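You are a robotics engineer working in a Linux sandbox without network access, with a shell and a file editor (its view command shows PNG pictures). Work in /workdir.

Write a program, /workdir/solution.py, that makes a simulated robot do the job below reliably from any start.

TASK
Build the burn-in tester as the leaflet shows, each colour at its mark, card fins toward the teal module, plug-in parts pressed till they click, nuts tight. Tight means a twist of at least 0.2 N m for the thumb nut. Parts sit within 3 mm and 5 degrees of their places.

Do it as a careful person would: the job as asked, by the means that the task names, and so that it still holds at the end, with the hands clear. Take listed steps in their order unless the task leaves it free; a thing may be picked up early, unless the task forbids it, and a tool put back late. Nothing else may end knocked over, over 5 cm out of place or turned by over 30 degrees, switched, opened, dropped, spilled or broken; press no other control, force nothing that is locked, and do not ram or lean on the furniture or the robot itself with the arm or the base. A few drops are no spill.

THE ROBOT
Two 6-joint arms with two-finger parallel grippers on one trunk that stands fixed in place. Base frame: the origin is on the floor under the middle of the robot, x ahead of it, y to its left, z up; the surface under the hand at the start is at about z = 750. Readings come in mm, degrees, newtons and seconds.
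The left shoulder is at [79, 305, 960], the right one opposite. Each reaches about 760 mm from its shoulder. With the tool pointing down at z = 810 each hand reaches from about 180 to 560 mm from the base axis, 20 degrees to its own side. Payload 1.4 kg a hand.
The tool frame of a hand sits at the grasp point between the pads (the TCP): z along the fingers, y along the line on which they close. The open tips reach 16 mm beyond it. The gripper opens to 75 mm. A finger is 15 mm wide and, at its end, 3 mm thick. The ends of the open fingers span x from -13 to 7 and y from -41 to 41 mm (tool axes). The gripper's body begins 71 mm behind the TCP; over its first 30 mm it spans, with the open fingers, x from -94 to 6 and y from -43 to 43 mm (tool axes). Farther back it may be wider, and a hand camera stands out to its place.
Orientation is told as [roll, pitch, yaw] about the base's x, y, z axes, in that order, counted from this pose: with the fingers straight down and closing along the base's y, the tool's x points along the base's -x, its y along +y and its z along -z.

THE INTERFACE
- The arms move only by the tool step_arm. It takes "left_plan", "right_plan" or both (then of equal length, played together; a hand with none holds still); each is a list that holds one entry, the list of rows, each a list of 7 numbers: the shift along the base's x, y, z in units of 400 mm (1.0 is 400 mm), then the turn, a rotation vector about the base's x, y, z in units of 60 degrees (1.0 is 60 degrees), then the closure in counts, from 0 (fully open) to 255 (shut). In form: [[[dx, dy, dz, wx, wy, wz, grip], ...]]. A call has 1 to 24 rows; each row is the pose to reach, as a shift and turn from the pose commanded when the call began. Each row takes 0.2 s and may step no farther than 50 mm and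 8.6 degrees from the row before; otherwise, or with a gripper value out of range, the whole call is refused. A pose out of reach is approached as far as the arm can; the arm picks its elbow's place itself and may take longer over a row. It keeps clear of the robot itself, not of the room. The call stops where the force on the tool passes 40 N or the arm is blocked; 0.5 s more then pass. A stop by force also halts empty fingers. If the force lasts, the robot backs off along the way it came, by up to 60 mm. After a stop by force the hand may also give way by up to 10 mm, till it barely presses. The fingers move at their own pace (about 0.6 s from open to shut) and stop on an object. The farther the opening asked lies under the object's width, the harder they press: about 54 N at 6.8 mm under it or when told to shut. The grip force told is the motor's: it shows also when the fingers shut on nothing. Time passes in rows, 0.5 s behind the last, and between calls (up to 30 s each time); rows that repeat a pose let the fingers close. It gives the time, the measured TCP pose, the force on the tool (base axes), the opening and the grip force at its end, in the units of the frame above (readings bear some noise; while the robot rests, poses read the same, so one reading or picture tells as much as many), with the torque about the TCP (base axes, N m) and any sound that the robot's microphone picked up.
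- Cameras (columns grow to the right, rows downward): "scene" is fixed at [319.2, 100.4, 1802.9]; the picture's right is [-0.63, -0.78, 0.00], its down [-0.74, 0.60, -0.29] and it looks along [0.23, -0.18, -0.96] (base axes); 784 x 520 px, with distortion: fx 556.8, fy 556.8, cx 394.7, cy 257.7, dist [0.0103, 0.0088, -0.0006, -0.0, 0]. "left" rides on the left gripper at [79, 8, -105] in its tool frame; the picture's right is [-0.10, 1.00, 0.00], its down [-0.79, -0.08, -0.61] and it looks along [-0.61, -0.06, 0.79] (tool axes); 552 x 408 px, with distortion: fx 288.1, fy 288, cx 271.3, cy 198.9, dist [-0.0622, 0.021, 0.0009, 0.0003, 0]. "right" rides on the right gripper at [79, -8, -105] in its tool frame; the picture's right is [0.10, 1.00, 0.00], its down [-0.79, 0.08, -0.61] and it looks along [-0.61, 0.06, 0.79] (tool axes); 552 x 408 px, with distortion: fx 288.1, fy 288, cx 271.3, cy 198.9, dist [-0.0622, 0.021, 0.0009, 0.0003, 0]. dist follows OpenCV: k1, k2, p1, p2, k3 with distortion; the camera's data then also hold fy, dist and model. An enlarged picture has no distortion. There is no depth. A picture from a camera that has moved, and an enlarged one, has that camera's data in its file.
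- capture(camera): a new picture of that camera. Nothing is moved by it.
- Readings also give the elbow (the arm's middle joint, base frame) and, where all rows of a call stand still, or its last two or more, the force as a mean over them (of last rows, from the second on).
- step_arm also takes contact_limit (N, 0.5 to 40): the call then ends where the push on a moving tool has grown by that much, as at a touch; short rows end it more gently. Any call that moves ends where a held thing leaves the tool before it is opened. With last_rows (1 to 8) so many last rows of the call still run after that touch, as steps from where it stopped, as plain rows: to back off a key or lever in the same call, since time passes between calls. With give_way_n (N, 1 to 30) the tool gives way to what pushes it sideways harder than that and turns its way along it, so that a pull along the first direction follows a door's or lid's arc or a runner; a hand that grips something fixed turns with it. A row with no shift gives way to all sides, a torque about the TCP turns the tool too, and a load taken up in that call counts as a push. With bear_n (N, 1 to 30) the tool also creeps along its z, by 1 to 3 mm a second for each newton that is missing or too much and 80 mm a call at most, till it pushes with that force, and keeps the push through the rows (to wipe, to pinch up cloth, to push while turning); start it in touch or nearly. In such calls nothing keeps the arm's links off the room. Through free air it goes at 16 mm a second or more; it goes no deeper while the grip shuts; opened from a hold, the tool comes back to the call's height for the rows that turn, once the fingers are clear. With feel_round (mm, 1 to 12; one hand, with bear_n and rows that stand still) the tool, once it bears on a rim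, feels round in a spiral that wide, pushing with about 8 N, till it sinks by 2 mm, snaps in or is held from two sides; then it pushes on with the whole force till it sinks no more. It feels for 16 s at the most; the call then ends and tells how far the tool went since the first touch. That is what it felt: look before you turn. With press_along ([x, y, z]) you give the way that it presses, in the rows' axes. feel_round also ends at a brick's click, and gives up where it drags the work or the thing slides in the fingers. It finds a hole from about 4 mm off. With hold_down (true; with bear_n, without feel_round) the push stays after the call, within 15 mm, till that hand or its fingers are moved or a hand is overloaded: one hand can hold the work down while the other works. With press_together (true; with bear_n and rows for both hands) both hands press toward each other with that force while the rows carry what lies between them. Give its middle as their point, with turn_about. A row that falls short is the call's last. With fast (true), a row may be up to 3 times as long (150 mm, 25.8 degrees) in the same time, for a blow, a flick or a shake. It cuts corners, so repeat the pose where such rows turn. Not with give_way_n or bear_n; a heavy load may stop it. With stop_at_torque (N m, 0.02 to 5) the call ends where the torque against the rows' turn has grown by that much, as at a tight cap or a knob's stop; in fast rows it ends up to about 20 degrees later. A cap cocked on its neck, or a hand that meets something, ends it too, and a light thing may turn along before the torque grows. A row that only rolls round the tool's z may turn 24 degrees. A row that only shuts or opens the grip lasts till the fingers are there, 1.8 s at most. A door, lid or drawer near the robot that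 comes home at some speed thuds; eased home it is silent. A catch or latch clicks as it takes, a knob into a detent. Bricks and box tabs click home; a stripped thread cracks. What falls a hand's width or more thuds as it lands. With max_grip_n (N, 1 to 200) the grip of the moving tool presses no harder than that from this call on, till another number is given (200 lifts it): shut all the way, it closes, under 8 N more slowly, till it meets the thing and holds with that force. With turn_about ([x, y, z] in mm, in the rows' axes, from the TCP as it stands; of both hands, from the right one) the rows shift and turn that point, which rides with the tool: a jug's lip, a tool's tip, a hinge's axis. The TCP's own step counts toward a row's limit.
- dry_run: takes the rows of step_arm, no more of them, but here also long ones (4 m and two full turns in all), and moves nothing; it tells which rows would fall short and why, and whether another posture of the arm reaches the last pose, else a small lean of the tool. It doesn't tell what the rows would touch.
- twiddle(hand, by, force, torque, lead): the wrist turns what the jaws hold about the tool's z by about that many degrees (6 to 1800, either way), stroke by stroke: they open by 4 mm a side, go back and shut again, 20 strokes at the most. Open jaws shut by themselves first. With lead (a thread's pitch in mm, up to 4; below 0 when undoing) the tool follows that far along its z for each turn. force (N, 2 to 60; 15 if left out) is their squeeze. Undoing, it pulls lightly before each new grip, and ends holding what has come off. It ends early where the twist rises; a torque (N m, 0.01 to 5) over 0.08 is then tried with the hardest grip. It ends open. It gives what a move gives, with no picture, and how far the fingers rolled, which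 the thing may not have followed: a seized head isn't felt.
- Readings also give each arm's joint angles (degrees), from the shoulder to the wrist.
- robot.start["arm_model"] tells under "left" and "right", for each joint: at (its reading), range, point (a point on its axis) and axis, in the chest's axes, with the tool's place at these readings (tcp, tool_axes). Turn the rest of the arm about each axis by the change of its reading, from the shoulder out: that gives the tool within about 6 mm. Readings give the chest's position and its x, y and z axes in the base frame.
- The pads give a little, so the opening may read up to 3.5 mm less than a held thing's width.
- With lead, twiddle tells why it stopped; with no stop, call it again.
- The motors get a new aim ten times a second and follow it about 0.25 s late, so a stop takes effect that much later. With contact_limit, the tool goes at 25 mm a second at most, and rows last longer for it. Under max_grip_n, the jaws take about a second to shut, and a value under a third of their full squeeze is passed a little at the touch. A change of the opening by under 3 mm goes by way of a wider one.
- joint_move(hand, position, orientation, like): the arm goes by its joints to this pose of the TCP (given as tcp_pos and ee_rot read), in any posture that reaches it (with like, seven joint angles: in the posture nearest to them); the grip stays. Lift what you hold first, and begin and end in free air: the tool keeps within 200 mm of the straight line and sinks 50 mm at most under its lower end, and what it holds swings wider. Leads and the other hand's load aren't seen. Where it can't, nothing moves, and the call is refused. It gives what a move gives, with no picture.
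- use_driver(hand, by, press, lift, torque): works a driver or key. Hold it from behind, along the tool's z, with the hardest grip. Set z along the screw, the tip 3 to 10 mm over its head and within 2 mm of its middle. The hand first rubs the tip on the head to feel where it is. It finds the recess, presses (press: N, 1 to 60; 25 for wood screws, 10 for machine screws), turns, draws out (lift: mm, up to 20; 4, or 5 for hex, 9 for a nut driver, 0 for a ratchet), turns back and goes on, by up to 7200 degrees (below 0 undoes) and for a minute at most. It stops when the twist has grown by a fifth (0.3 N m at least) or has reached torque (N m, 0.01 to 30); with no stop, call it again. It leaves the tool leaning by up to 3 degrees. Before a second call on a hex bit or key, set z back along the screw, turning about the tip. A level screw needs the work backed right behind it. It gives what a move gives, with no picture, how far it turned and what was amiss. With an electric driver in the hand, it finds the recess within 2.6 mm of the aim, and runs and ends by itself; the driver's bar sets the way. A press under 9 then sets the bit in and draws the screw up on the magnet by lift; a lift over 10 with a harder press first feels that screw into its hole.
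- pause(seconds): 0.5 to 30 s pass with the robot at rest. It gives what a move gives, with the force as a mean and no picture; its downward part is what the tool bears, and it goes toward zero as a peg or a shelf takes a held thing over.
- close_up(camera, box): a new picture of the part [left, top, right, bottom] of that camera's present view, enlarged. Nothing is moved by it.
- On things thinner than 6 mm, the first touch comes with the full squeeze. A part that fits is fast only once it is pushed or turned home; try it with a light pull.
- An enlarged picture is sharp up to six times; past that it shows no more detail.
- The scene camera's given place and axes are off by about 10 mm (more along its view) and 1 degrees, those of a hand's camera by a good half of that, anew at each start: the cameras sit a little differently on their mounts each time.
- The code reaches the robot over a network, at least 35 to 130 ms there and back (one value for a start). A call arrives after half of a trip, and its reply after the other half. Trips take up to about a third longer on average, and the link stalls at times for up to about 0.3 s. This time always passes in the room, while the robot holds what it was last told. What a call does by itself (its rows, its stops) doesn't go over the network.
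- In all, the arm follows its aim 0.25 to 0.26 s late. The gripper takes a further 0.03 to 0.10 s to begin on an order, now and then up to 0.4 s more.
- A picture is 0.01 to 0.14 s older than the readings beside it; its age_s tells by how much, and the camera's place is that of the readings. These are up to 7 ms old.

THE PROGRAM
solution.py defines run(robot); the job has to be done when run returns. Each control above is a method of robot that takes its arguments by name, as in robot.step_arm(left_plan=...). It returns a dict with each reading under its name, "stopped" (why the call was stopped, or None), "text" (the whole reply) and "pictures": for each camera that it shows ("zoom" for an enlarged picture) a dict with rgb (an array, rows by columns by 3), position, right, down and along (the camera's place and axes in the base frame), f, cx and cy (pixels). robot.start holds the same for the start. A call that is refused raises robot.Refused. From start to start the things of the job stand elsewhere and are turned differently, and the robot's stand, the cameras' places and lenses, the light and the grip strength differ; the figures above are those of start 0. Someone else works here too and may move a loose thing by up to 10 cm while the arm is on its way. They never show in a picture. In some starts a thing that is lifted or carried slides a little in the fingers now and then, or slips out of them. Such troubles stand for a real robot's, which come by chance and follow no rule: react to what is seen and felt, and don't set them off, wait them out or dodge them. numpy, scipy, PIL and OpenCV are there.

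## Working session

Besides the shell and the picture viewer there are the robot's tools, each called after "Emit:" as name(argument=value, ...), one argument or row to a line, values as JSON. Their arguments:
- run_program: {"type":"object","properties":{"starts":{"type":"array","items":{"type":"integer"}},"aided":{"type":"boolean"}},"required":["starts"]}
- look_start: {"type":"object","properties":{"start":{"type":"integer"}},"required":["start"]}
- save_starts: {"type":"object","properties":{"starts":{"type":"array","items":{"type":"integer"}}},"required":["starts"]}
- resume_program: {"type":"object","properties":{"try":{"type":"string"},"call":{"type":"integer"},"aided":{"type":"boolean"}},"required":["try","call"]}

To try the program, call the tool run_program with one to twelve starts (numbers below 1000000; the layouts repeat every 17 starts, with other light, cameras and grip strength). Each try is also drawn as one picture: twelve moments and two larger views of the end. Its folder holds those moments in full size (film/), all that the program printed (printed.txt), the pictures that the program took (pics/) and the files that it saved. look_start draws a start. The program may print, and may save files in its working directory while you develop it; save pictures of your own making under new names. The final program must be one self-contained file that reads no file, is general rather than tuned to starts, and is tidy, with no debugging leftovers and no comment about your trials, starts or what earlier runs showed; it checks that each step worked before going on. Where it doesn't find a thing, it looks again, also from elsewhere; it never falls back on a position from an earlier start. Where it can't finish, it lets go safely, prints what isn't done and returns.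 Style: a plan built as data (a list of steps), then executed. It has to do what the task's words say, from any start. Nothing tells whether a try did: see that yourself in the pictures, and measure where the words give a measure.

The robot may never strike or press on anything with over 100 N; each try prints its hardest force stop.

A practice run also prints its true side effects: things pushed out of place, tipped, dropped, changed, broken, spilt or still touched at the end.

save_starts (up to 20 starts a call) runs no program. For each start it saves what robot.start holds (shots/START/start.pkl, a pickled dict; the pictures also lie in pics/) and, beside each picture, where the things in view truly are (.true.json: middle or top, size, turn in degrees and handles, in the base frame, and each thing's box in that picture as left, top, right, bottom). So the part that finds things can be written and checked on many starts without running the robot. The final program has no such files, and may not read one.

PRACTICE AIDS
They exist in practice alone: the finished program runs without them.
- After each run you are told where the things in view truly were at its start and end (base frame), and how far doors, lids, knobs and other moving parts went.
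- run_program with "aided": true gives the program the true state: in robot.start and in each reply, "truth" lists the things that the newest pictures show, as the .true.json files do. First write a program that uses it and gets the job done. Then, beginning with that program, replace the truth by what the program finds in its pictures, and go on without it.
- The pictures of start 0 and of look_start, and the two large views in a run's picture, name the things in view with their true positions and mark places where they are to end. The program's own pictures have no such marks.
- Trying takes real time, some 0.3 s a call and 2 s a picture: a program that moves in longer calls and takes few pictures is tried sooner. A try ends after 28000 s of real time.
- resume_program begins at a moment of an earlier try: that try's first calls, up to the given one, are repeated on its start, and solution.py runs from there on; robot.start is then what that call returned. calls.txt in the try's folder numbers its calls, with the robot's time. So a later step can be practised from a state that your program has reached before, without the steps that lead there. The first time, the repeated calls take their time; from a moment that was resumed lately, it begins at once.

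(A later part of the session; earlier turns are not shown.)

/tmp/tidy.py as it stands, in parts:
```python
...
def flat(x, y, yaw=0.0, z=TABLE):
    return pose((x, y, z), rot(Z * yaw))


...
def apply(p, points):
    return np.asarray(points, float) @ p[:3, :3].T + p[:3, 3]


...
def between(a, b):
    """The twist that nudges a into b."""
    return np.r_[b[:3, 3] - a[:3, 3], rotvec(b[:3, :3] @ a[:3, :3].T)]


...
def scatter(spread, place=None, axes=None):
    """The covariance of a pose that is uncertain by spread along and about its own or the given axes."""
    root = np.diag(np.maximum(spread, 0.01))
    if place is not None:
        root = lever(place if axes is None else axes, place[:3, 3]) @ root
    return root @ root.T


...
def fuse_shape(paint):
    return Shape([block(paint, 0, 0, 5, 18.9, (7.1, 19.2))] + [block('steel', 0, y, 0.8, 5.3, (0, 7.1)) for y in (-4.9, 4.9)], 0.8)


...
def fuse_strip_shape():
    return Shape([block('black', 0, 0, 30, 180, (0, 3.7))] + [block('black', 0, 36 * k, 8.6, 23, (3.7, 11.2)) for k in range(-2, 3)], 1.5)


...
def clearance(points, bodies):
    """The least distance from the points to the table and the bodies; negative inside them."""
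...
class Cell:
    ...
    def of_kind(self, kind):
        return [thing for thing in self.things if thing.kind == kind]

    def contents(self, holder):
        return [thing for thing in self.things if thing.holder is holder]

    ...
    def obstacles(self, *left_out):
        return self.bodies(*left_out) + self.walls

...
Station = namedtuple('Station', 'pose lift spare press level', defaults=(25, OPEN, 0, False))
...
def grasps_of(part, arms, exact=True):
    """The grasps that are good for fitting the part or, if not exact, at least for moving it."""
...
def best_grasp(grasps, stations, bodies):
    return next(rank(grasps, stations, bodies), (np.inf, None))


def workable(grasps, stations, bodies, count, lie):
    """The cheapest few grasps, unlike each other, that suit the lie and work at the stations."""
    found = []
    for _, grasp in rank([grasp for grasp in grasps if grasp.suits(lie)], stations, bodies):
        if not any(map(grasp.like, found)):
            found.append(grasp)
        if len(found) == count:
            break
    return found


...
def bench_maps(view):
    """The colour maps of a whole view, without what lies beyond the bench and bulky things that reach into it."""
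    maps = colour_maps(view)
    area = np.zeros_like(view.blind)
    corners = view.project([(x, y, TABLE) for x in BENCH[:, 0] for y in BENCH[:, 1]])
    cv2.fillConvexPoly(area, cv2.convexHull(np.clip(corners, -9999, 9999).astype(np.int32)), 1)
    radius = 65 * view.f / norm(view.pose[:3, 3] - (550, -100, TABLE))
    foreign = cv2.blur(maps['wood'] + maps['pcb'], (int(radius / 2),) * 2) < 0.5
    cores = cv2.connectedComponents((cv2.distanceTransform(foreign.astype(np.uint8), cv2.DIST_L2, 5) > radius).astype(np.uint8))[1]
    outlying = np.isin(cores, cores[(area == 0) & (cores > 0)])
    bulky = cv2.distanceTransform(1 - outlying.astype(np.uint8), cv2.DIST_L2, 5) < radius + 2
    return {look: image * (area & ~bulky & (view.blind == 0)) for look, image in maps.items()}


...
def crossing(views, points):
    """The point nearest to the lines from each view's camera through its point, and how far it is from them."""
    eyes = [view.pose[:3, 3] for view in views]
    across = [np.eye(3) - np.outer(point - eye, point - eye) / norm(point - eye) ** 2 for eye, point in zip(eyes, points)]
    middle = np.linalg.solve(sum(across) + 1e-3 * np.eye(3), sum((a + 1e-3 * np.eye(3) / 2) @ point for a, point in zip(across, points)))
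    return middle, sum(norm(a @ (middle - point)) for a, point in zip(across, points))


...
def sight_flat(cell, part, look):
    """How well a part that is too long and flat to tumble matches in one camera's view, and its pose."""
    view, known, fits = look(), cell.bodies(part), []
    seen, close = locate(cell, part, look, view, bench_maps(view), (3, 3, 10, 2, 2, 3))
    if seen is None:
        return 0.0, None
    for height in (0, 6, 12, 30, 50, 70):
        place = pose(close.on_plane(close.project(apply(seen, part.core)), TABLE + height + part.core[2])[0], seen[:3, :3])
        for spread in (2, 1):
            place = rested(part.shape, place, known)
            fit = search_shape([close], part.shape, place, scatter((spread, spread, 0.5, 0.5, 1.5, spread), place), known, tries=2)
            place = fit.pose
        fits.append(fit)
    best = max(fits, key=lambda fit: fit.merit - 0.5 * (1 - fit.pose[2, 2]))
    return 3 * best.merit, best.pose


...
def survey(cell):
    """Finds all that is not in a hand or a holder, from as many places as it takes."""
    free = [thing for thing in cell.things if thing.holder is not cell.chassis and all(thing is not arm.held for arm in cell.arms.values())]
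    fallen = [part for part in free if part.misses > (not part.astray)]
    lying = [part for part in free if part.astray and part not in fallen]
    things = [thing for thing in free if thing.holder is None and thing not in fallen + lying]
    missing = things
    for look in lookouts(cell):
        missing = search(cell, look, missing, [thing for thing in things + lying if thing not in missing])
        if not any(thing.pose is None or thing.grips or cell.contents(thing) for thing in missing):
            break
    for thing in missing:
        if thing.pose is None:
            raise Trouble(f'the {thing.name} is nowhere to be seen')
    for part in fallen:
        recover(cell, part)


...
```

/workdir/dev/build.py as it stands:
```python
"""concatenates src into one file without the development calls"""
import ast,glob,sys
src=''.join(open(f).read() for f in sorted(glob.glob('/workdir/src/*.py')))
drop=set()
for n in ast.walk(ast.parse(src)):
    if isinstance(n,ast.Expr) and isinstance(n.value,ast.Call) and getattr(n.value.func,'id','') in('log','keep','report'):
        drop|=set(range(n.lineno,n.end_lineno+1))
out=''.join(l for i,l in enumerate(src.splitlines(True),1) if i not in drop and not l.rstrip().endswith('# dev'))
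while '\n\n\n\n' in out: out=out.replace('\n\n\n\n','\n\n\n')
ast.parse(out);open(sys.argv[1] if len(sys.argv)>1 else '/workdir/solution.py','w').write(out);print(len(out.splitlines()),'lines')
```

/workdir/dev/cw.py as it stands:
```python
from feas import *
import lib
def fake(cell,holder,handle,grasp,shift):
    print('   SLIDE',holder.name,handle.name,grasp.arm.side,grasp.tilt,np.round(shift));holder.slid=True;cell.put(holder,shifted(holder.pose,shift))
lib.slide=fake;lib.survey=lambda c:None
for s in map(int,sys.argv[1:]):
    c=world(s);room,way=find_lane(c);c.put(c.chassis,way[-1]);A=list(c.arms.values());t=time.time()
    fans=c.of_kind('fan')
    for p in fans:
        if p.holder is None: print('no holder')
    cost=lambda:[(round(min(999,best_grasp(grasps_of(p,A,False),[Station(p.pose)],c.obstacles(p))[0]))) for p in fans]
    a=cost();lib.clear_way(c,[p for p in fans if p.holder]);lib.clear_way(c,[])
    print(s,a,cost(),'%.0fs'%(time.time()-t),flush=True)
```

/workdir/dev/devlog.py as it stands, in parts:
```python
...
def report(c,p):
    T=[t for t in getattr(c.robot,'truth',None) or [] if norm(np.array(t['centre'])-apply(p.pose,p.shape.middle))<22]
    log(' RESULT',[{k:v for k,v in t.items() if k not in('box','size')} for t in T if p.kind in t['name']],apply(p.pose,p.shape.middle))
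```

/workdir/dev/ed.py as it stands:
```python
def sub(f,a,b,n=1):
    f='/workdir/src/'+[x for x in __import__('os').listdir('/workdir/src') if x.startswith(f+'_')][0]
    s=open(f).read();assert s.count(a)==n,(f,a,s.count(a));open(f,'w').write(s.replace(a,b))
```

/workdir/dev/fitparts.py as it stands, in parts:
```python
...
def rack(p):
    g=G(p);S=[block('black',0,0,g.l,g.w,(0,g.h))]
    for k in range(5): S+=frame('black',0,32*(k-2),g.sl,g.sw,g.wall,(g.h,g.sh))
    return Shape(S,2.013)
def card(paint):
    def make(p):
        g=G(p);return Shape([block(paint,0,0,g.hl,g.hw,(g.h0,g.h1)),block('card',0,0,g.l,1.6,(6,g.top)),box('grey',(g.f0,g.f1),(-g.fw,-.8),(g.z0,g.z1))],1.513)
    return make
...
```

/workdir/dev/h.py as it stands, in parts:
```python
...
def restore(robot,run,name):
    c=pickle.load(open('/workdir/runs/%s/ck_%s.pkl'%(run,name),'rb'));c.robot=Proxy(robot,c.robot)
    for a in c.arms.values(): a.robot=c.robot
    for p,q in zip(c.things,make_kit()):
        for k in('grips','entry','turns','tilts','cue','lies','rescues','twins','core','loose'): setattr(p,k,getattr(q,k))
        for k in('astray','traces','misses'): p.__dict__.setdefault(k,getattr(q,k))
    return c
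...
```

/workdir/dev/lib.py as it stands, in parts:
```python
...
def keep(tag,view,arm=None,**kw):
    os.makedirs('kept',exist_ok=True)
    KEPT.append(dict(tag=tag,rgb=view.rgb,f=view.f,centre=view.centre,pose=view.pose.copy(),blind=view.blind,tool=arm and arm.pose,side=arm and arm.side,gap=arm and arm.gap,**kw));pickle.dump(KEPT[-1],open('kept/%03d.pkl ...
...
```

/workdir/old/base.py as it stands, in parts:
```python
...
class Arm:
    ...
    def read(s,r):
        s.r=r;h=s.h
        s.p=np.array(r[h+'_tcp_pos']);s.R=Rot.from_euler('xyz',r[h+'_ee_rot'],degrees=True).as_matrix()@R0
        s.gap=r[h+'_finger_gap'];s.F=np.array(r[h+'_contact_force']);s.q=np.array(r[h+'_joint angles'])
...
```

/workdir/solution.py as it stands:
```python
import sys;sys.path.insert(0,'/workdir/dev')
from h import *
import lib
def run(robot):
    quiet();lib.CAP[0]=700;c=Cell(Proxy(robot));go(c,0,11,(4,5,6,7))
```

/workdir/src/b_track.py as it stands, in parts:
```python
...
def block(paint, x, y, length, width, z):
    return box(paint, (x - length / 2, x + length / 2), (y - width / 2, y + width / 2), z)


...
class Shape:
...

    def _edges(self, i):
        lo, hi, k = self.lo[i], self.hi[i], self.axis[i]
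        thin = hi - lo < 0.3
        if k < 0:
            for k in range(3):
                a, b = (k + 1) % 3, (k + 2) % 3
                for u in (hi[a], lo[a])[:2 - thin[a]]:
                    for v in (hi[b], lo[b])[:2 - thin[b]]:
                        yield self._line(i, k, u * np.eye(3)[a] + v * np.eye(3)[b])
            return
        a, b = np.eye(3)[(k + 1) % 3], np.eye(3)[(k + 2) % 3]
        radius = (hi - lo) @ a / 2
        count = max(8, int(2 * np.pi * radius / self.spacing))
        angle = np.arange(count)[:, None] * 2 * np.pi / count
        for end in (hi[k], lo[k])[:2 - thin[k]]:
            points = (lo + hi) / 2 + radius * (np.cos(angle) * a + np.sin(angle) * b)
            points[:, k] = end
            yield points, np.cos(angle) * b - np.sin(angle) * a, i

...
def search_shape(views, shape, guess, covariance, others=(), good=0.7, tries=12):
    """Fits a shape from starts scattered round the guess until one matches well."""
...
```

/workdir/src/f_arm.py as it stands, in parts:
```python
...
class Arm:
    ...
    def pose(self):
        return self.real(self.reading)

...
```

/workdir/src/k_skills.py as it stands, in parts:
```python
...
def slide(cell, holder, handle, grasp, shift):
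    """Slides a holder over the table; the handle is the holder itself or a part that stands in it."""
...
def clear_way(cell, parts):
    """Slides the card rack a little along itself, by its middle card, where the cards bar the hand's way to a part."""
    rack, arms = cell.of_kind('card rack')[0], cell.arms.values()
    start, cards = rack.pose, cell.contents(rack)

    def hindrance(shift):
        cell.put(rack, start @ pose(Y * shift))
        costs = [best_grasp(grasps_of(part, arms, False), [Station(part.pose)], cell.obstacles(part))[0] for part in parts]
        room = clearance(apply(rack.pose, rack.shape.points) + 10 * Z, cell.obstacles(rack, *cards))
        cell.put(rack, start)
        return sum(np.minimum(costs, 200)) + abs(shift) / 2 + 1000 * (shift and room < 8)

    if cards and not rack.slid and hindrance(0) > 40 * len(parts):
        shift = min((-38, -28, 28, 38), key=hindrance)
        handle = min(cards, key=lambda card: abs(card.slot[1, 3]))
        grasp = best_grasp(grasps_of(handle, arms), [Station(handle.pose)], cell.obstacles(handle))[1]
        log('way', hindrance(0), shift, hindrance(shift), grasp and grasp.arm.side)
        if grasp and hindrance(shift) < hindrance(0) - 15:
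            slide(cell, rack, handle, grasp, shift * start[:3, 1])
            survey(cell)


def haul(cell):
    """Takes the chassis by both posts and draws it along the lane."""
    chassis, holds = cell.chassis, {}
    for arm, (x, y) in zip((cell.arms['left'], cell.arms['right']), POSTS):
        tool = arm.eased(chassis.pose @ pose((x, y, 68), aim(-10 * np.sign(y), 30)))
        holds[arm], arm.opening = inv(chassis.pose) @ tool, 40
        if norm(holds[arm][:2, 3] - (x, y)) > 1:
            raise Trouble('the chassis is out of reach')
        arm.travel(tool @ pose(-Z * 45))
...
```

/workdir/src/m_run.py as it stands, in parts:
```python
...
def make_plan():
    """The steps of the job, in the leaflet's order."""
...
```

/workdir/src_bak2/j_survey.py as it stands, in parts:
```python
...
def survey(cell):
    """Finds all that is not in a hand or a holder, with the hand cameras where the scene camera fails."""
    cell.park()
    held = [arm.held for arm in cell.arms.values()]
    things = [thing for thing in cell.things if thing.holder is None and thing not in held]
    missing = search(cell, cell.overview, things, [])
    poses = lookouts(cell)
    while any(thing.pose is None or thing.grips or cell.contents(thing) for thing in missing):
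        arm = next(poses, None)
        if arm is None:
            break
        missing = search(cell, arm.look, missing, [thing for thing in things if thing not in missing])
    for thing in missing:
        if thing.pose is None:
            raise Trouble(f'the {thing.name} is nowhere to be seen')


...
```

```bash
cd /workdir; for s in 1013 1030 1047; do echo == $s; grep -A14 " way " runs/048_start$s/log.txt | grep -v locate | cut -c1-170; done; grep -n "rows to \[-\?[0-9]\.[0-9], 3[0-9]\." runs/048_start1030/trace.txt | cut -c1-330; sed -n '/def rack_shape/,/^def fuse_strip/p;/def card_shape/,/^def /p' src/c_models.py
cat > dev/cw2.py <<'E'
from h import *
class R: start={};Refused=Exception
for s in (1013,1030,1047):
  for ck in ('8','fail8'):
    try: c=restore(R,'048_start%d'%s,ck)
    except FileNotFoundError: continue
    A=list(c.arms.values());rack=c.of_kind('card rack')[0];start=rack.pose
    print(s,ck,'rack',np.round(between(flat(0,0),start)[[0,1,5]]),'fans',[np.round(p.pose[:2,3]) for p in c.of_kind('fan')],'chassis',np.round(c.chassis.pose[:2,3]))
    if ck=='8':
      for sh in [(0,y) for y in (-45,-38,-30,-20,0,20,30,38,45)]+[(-30,0),(-45,0),(30,0),(45,0),(-25,30),(25,30),(25,-30),(-25,-30),None]:
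        c.put(rack,start@pose((*sh,0) if sh else (0,900,0)))
        print('  ',sh,[round(min(999,best_grasp(grasps_of(p,A,False),[Station(p.pose)],c.obstacles(p))[0])) for p in c.of_kind('fan')],round(clearance(apply(rack.pose,rack.shape.points)+10*Z,c.obstacles(rack,*c.contents(rack)))))
E
dev/py /workdir/dev/cw2.py
```

```text
== 1013
 197 way 159.39 38 96.06 left
 203   miss left [-1.0 0.8 -3.2 -0.2 0.1 0.0] [0.7 -1.5 0.2 0.0 0.0 -0.1]
 205 inspect red card left 0.94 166 [-1.3 1.6 -0.2 3.2 1.1 0.1]
 207   miss left [0.7 0.8 2.8 -0.1 -0.1 -0.1] [0.1 -1.0 -1.8 -0.1 0.0 -0.1]
 208   miss left [-1.3 1.4 0.1 0.2 0.3 0.3] [0.5 -0.5 -0.1 -0.1 -0.0 -0.1]
 209   miss left [0.6 1.5 1.4 -0.1 -0.2 0.1] [-0.2 0.4 -0.1 0.0 0.1 0.0]
 209  at [-0.6 -1.5 -1.5 0.1 0.2 -0.1] [-9.2 4.6 0.7]
 210   miss left [1.1 -0.6 2.8 -0.2 -0.3 0.0] [0.1 1.3 0.8 -0.0 -0.0 0.1]
 211   miss left [-1.7 -0.0 -2.4 0.1 0.3 -0.0] [0.8 0.9 2.4 -0.1 -0.2 0.1]
 213   miss left [1.5 0.6 0.5 0.0 -0.1 0.1] [-0.2 0.9 1.0 -0.1 -0.1 0.1]
 214   miss left [-2.9 -0.3 -2.7 0.0 0.3 -0.0] [0.7 1.2 1.3 -0.1 -0.2 0.1]
 215   miss left [1.5 0.5 1.4 0.1 -0.0 0.1] [-1.1 1.1 -0.3 -0.1 -0.0 0.1]
 216   miss left [-1.0 -0.6 -1.4 0.1 0.4 -0.0] [-0.1 1.3 0.5 0.0 -0.0 0.2]
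 217  gripped [1.7 1.6 1.7 0.4 -0.2 0.1] 11.00
 229   miss left [0.3 0.5 0.5 -0.1 -0.4 0.2] [-0.8 1.0 -0.3 0.1 0.2 0.1]
== 1030
 199 way 251.76 38 95.76 left
 206   miss left [-1.3 0.5 -0.3 0.0 0.2 0.2] [0.3 -0.2 -0.4 0.1 -0.1 -0.1]
 209 inspect red card left 0.95 155 [1.1 2.8 -0.5 3.1 0.9 0.1]
 210   miss left [1.1 -0.8 0.8 -0.2 0.1 -0.3] [-0.5 0.0 -0.6 0.1 0.0 0.0]
 211   miss left [0.1 0.5 1.6 0.0 -0.2 0.1] [0.2 -0.4 -0.1 0.0 0.1 -0.2]
 212   miss left [-0.1 -0.5 0.1 0.0 -0.0 0.1] [0.2 -0.1 0.8 0.0 -0.1 -0.1]
 212  at [0.1 0.5 -0.1 -0.0 0.0 -0.1] [0.4 -0.7 1.9]
 214  gripped [0.1 1.6 -0.5 0.6 0.0 -0.0] 11.00
 225   miss left [0.2 0.5 -0.1 0.0 -0.1 0.1] [0.1 -0.4 0.9 0.1 -0.1 -0.0]
 229   miss left [-0.3 -0.1 1.0 -0.0 0.1 -0.4] [0.3 -0.1 0.8 0.1 -0.1 0.0]
== 1047
 201 way 243.38 38 87.38 left
 207   miss left [-1.1 -0.6 1.3 -0.2 -0.0 -0.0] [0.3 0.5 -0.7 -0.0 -0.0 0.0]
 209 inspect red card left 0.96 156 [-0.2 0.9 -0.8 3.0 0.7 -0.1]
 211   miss left [1.2 -1.1 0.1 -0.0 -0.2 -0.2] [-0.3 0.1 0.1 -0.2 -0.0 0.0]
 211   miss left [1.2 0.8 0.0 -0.0 -0.1 0.1] [0.4 -0.5 0.1 -0.2 -0.1 -0.1]
 213   miss left [-0.4 0.1 -0.3 -0.0 -0.0 0.1] [1.1 -0.0 0.1 -0.2 -0.2 -0.0]
 213  at [0.4 -0.1 0.3 0.0 0.0 -0.1] [6.2 -3.4 0.9]
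 214  gripped [0.4 1.0 -0.8 0.3 0.0 -0.1] 11.20
 225   miss left [-0.6 1.8 0.6 0.1 0.1 0.1] [0.8 0.0 -0.0 -0.2 -0.2 0.1]
 229   miss left [0.3 -0.1 -1.2 0.0 0.4 -0.4] [0.4 1.1 0.4 -0.2 -0.2 0.1]
79:79 step_arm {'left_plan': '8 rows to [0.8, 37.7, 4.9, 0.0, -0.6, 0.0, 255.0]'} -> t118.0 [501.3, 177.0, 817.3] [-1.3, -10.1, -0.4] F[2.8, -1.6, -1.1] T[-0.02, 0.04, 0.02] g11.0/58.0 
def card_shape(paint):
    """The fins stand out toward -y."""
    return Shape([block(paint, 0, 0, 47.6, 11.7, (52.7, 64)), block('card', 0, 0, 66, 1.6, (7.5, 53.3)),
                  block('card', 0, 0, 48, 1.6, (0, 7.5)), box('grey', (-13, 13), (-7, -0.8), (20, 43.4))], 1.5)


def fuse_shape(paint):
def rack_shape():
    return Shape([block('black', 0, 0, 80, 170, (0, 4))]
                 + [s for k in range(-2, 3) for s in frame('black', 0, 32 * k, 73.4, 9, 3, (4, 20))])


def fan_tray_shape():
    return Shape([block('black', 0, 0, 44, 176, (0, 4))] + [s for y in (-48, 48) for s in frame('black', 0, y, 22, 67, 2.7, (4, 15))])


def fuse_strip_shape():
1013 8 rack [512. 149.   1.] fans [array([714.,  81.]), array([715., -15.])] chassis [395. -98.]
   (0, -45) [102, 52] -3
   (0, -38) [107, 52] -1
   (0, -30) [105, 52] 7
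   (0, -20) [101, 52] 10
   (0, 0) [107, 52] 10
   (0, 20) [96, 52] 10
   (0, 30) [43, 52] 10
   (0, 38) [25, 52] 10
   (0, 45) [25, 52] 10
   (-30, 0) [43, 52] 10
   (-45, 0) [29, 52] 10
   (30, 0) [999, 52] 10
   (45, 0) [999, 52] 10
   (-25, 30) [37, 52] 10
   (25, 30) [50, 52] 10
   (25, -30) [999, 52] 10
   (-25, -30) [51, 52] 5
   None [25, 52] 10
1030 8 rack [510. 147.   1.] fans [array([712.,  81.]), array([713., -15.])] chassis [ 397. -102.]
   (0, -45) [999, 52] -3
   (0, -38) [999, 52] 0
   (0, -30) [999, 52] 8
   (0, -20) [999, 52] 10
   (0, 0) [999, 52] 10
   (0, 20) [999, 52] 10
   (0, 30) [31, 52] 10
   (0, 38) [25, 52] 10
   (0, 45) [25, 52] 10
   (-30, 0) [55, 52] 10
   (-45, 0) [42, 52] 10
   (30, 0) [999, 52] 10
   (45, 0) [999, 52] 10
   (-25, 30) [30, 52] 10
   (25, 30) [31, 52] 10
   (25, -30) [999, 52] 10
   (-25, -30) [62, 52] 7
   None [25, 52] 10
1030 fail8 rack [509. 168.   0.] fans [array([712.,  81.]), array([713., -15.])] chassis [ 397. -102.]
1047 8 rack [512. 150.   1.] fans [array([713.,  82.]), array([714., -14.])] chassis [397. -97.]
   (0, -45) [999, 43] -3
   (0, -38) [999, 43] -2
   (0, -30) [999, 43] 5
   (0, -20) [999, 43] 10
   (0, 0) [999, 43] 10
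   (0, 20) [999, 43] 10
   (0, 30) [29, 43] 10
   (0, 38) [25, 43] 10
   (0, 45) [25, 43] 10
   (-30, 0) [56, 43] 10
   (-45, 0) [42, 43] 10
   (30, 0) [999, 43] 10
   (45, 0) [999, 43] 10
   (-25, 30) [28, 43] 10
   (25, 30) [29, 43] 10
   (25, -30) [999, 43] 10
   (-25, -30) [56, 43] 4
   None [25, 43] 10
1047 fail8 rack [511. 167.   1.] fans [array([713.,  82.]), array([714., -14.])] chassis [397. -97.]
```

View /workdir/runs/048_start1030/film.png

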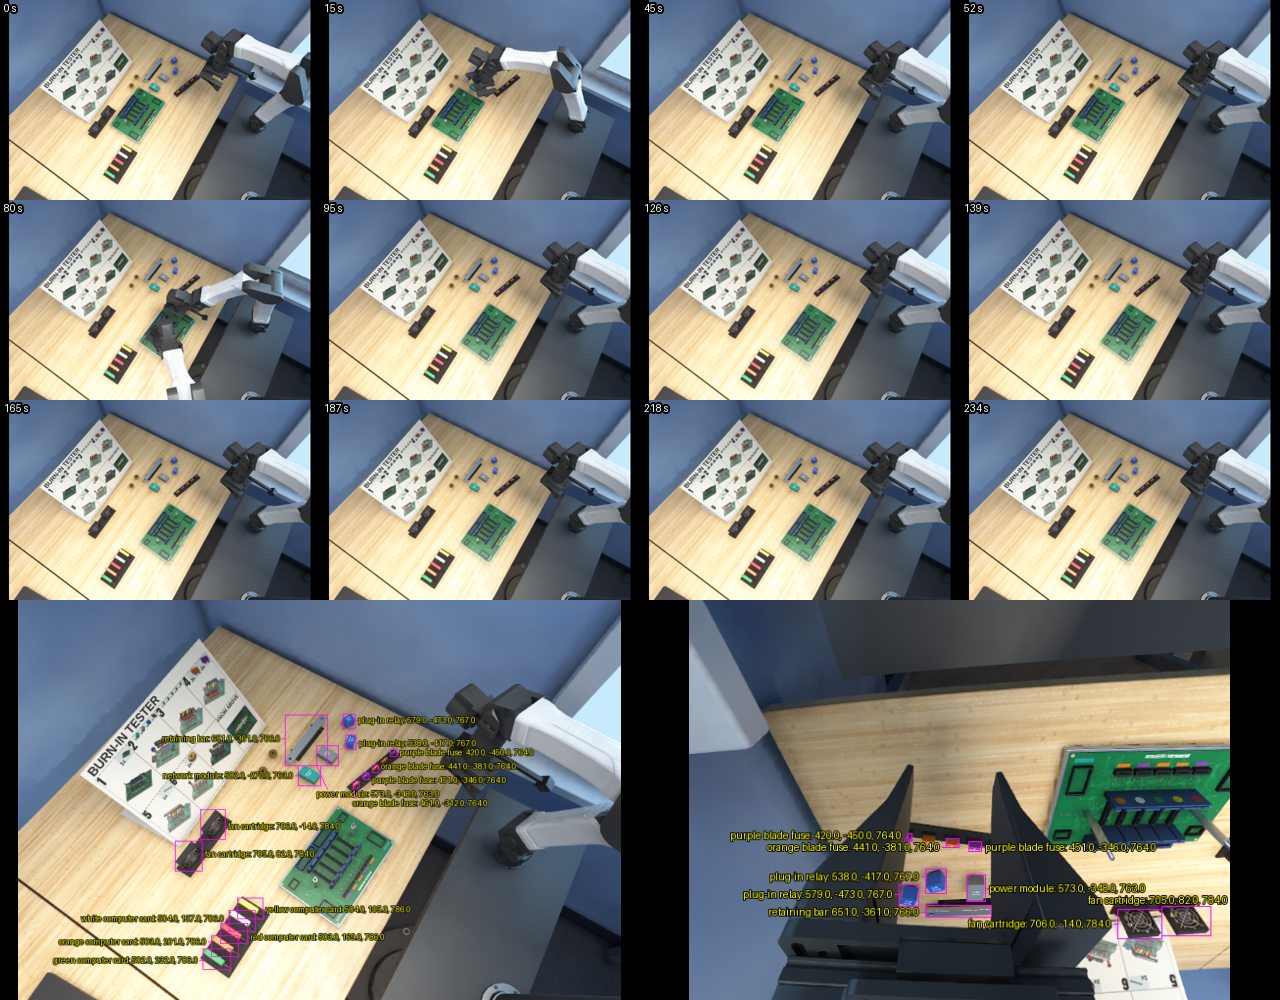

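```bash
cd /workdir; cat > /tmp/e1.py <<'E'
from ed import sub
s=open('/workdir/src/k_skills.py').read()
a=s.index("    if cards and not rack.slid and hindrance(0)");b=s.index("def haul(cell)")
s=s[:a]+'''    if not cards or rack.slid or hindrance(0) <= 40 * len(parts):
        return
    shift = min((-37, -28, 28, 37), key=hindrance)
    log('way', hindrance(0), shift, hindrance(shift))
    if hindrance(shift) > hindrance(0) - 15:
        return
    handle, along = min(cards, key=lambda card: abs(card.slot[1, 3])), np.sign(shift) * start[:3, 1]
    left, lag = abs(shift), 10.0  # the card leans over in its slot before the rack follows
    for _ in range(2):
        grasp = best_grasp(grasps_of(handle, arms), [Station(handle.pose)], cell.obstacles(handle))[1]
        if grasp and left > 4:
            slide(cell, rack, handle, grasp, (left + lag) * along)
            survey(cell)
            left = abs(shift) - between(start, rack.pose)[:3] @ along
            lag = min(lag + left, 17.0)
            log('way left', left, lag)


'''+s[b:]
open('/workdir/src/k_skills.py','w').write(s)
sub('j',"""    free = [thing for thing in cell.things if thing.holder is not cell.chassis and all(thing is not arm.held for arm in cell.arms.values())]
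""","""    held = [arm.held for arm in cell.arms.values()]
    free = [thing for thing in cell.things if thing.holder is not cell.chassis and thing not in held]
""")
sub('j',"""    cores = cv2.connectedComponents((cv2.distanceTransform(foreign.astype(np.uint8), cv2.DIST_L2, 5) > radius).astype(np.uint8))[1]
""","""    inner = cv2.distanceTransform(foreign.astype(np.uint8), cv2.DIST_L2, 5) > radius
    cores = cv2.connectedComponents(inner.astype(np.uint8))[1]
""")
sub('j',"""    found = []
    for score, place in sorted((match_colours(view, maps, bodies, place, slack) for place in places), key=itemgetter(0), reverse=True):
""","""    found, matches = [], [match_colours(view, maps, bodies, place, slack) for place in places]
    for score, place in sorted(matches, key=itemgetter(0), reverse=True):
""")
sub('j',"""    middle = np.linalg.solve(sum(across) + 1e-3 * np.eye(3), sum((a + 1e-3 * np.eye(3) / 2) @ point for a, point in zip(across, points)))
""","""    damped = [a + 5e-4 * np.eye(3) for a in across]
    middle = np.linalg.solve(sum(damped), sum(a @ point for a, point in zip(damped, points)))
""")
sub('j',"""            fit = search_shape([close], part.shape, place, scatter((spread, spread, 0.5, 0.5, 1.5, spread), place), known, tries=2)
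""","""            covariance = scatter((spread, spread, 0.5, 0.5, 1.5, spread), place)
            fit = search_shape([close], part.shape, place, covariance, known, tries=2)
""")
sub('c',"(7.1, 19.2))] + [block('steel'","(7.1, 19.2))]\n                 + [block('steel'")
sub('c',"(0, 4))] + [s for y in (-48, 48)","(0, 4))]\n                 + [s for y in (-48, 48)")
sub('c',"(0, 3.7))] + [block('black'","(0, 3.7))]\n                 + [block('black'")
sub('b',"    def _edges(self, i):\n",'    def _edges(self, i):\n        """The edges of one solid."""\n')
E
dev/py /tmp/e1.py; sed -n 55,100p src/b_track.py; dev/py /workdir/dev/cw.py 3 10; python dev/build.py /tmp/tidy.py; python /tmp/unused.py; grep -n "#" /tmp/tidy.py | grep -v -- "-----" | cut -c1-170
```

```text
                np.concatenate([np.broadcast_to(w, p.shape) for p, w, _ in edges]),
                np.concatenate([np.full(len(p), i) for p, _, i in edges]))

    def _line(self, i, k, point):
        length = self.hi[i, k] - self.lo[i, k]
        count = int(length / self.spacing + 0.3)
        points = np.tile(np.asarray(point, float), (count, 1))
        points[:, k] = self.lo[i, k] + length * (np.arange(count) + 1) / (count + 1)
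        return points, np.eye(3)[k], i

    def _edges(self, i):
        """The edges of one solid."""
        lo, hi, k = self.lo[i], self.hi[i], self.axis[i]
        thin = hi - lo < 0.3
        if k < 0:
            for k in range(3):
                a, b = (k + 1) % 3, (k + 2) % 3
                for u in (hi[a], lo[a])[:2 - thin[a]]:
                    for v in (hi[b], lo[b])[:2 - thin[b]]:
                        yield self._line(i, k, u * np.eye(3)[a] + v * np.eye(3)[b])
            return
        a, b = np.eye(3)[(k + 1) % 3], np.eye(3)[(k + 2) % 3]
        radius = (hi - lo) @ a / 2
        count = max(8, int(2 * np.pi * radius / self.spacing))
        angle = np.arange(count)[:, None] * 2 * np.pi / count
        for end in (hi[k], lo[k])[:2 - thin[k]]:
            points = (lo + hi) / 2 + radius * (np.cos(angle) * a + np.sin(angle) * b)
            points[:, k] = end
            yield points, np.cos(angle) * b - np.sin(angle) * a, i

    def outline(self, eye):
        """The fixed edge points together with the rods' silhouettes as seen from eye."""
        edges = []
        for i in np.nonzero(self.axis >= 0)[0]:
            k = self.axis[i]
            middle = (self.lo[i] + self.hi[i]) / 2
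            side = np.cross(np.eye(3)[k], eye - middle)
            side *= (self.hi[i] - self.lo[i])[(k + 1) % 3] / 2 / max(norm(side), 1e-6)
            edges += [self._line(i, k, middle + side), self._line(i, k, middle - side)]
        if not edges:
            return self.points, self.ways, self.owner
        return tuple(np.concatenate(p) for p in zip((self.points, self.ways, self.owner), self._stack(edges)))

    def edges(self, view, place, others):
        return Edges(view, self, place, others)

3 [29, 51] [29, 51] 2s
   4 way 103.00 37 78.06
   SLIDE card rack red card left 12 [-1. 47.  0.]
   4 way left -10.00 0.00
10 [67, 36] [23, 36] 3s
2477 lines
unused def run
nodoc __init__
nodoc __init__
nodoc __init__
unused local learn_colours {'place'}
unused local edges {'others'}
attrs set()
undefined set()
longest 130 0
118:FLAWS = np.array([0.2, 0.2])  # by how much a thing's outline may be swollen, and its size be off, against its model
336:        shade[eaves], lit = 3, ~eaves.any(0)  # under an overhang the table lies in shadow
647:                   (-66, -94, 30)])  # z, far x, thickness
742:STAND = (190.0, 880.0)  # a hand and its camera have to be farther ahead or higher than this
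743:SILL = (245.0, 105.0)  # nearer than this, a hand has to keep so far from the wall, where a window sill stands out
745:FRICTION = np.array([0.17, 0.35, 0.27, 0.25, 0.28, 0.22])  # degrees by which a moving joint trails its command
746:BIAS = np.array([4, 4, 4, 1, 1, 1])  # the most by which the hand is taken to sag from its command
747:STIFFNESS = np.array([1400, 1400, 1400, 180, 180, 180])  # N mm per degree
767:        self.adrift = False  # after a call was cut short, the commanded pose is only roughly known
1036:PRESSES = (9, 15, 21)  # N, one after the other till a part clicks
1039:# yaw of the closing line from the thing's y, height of the gripped point, width there, spare opening, cost,
1040:# how far the tips reach past the point, and by how much the closing line may slope or stand askew
1043:# the colours by which a thing is spotted (None: its own), the width and height of that patch,
1044:# its reach from the thing's middle, how well the colours have to match, and the shifts along y that may deceive
1047:# entry is how far above its seat a part first meets the chassis, lies are the turns in which it rests on a table,
1048:# rescues are the grips that take it from any side once it has fallen, and twins are the turns that leave it looking the same
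1084:        self.loose = kind in ('card', 'fuse')  # it stands only in a slot, and has some play there
1087:        self.astray, self.traces = False, []  # whether it may lie anyhow, and where it has been of late
1088:        self.slid = False  # a holder is slid aside once at the most, so that it stays near its place
1136:# the seats of each kind of part in the chassis' frame, from +y to -y, the kinds in the leaflet's order
1159:        self.scene_serves = self.scene.pose[2, 2] < -0.65  # from low down, the things hide each other
1249:WORK_X, WORK_Y = 398.0, -45.0  # where the chassis has to stand for upright hands to reach both studs
1252:# a pose of a part, how far it is lifted from there, by how much the fingers open there at the most,
1253:# how hard it is pressed there and whether the closing line is levelled for it
1262:        self.rough = rough or bool(cant)  # the fingertips may graze what the part lies on
1390:                if onward and not grasp and part.pose[2, :3] @ reached[-1][2, :3] < 0.9:  # then first into that lie, anywhere
1436:            'yellow': ('brass',), 'orange': ('brass',), 'brass': ('gaudy',)}  # what else a paint may pass for
1437:CHASSIS_VIEWS = ((-190, 110, 140, -35, 5), (-70, 130, 150, -60, 25), (-130, 20, 130, 10, 25))  # x, y, z, yaw, tilt
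1438:BORNE_OUT = 0.6  # how much its edges have to add to the least match of a thing's colours
1439:FAIR, SURE = 1.9, 2.7  # how well a fallen part has to match to count as found, and to end the search at once
1874:            if cell.sight_chassis(arm, view, 0.55 if sightings else first_least):  # all later fits lean on the first
1937:    if 1 < arm.gap - grasp.width < 5:  # the fingertips have met the holder
1962:    if grasp.cant:  # such a grip is less sure, so the part is brought nearer before it goes higher
2083:    left, lag = abs(shift), 10.0  # the card leans over in its slot before the rack follows
2170:STROKE = 96  # the wrist turns a nut from this far on one side of its middle to as far on the other
2171:TIGHT = 0.38  # N m, with room for the friction in the reading
2172:SEATED = (0.3, 0.3, 0.5, 4, 4, 1)  # how far off a part may be that has clicked
2173:ASKEW = 3.0  # a part that leans by more is pressed straight
2388:        way, pace = (path[1:], brisk) if nut.strokes < 9 else (path[1:8], 6)  # short and slow near the thread's end
2408:SETBACKS = (Trouble, np.linalg.LinAlgError, cv2.error)  # the last two come from a fit that degenerates
```

```bash
cd /workdir; python dev/build.py; cp solution.py solution_049.py; rm -rf src_bak10; cp -r src src_bak10; PYTHONPATH=.:$PYTHONPATH python -c "import solution; print(len(solution.make_plan()))"; grep -c "log(\|keep(\|report(" solution.py
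```

```text
2477 lines
26
0
```

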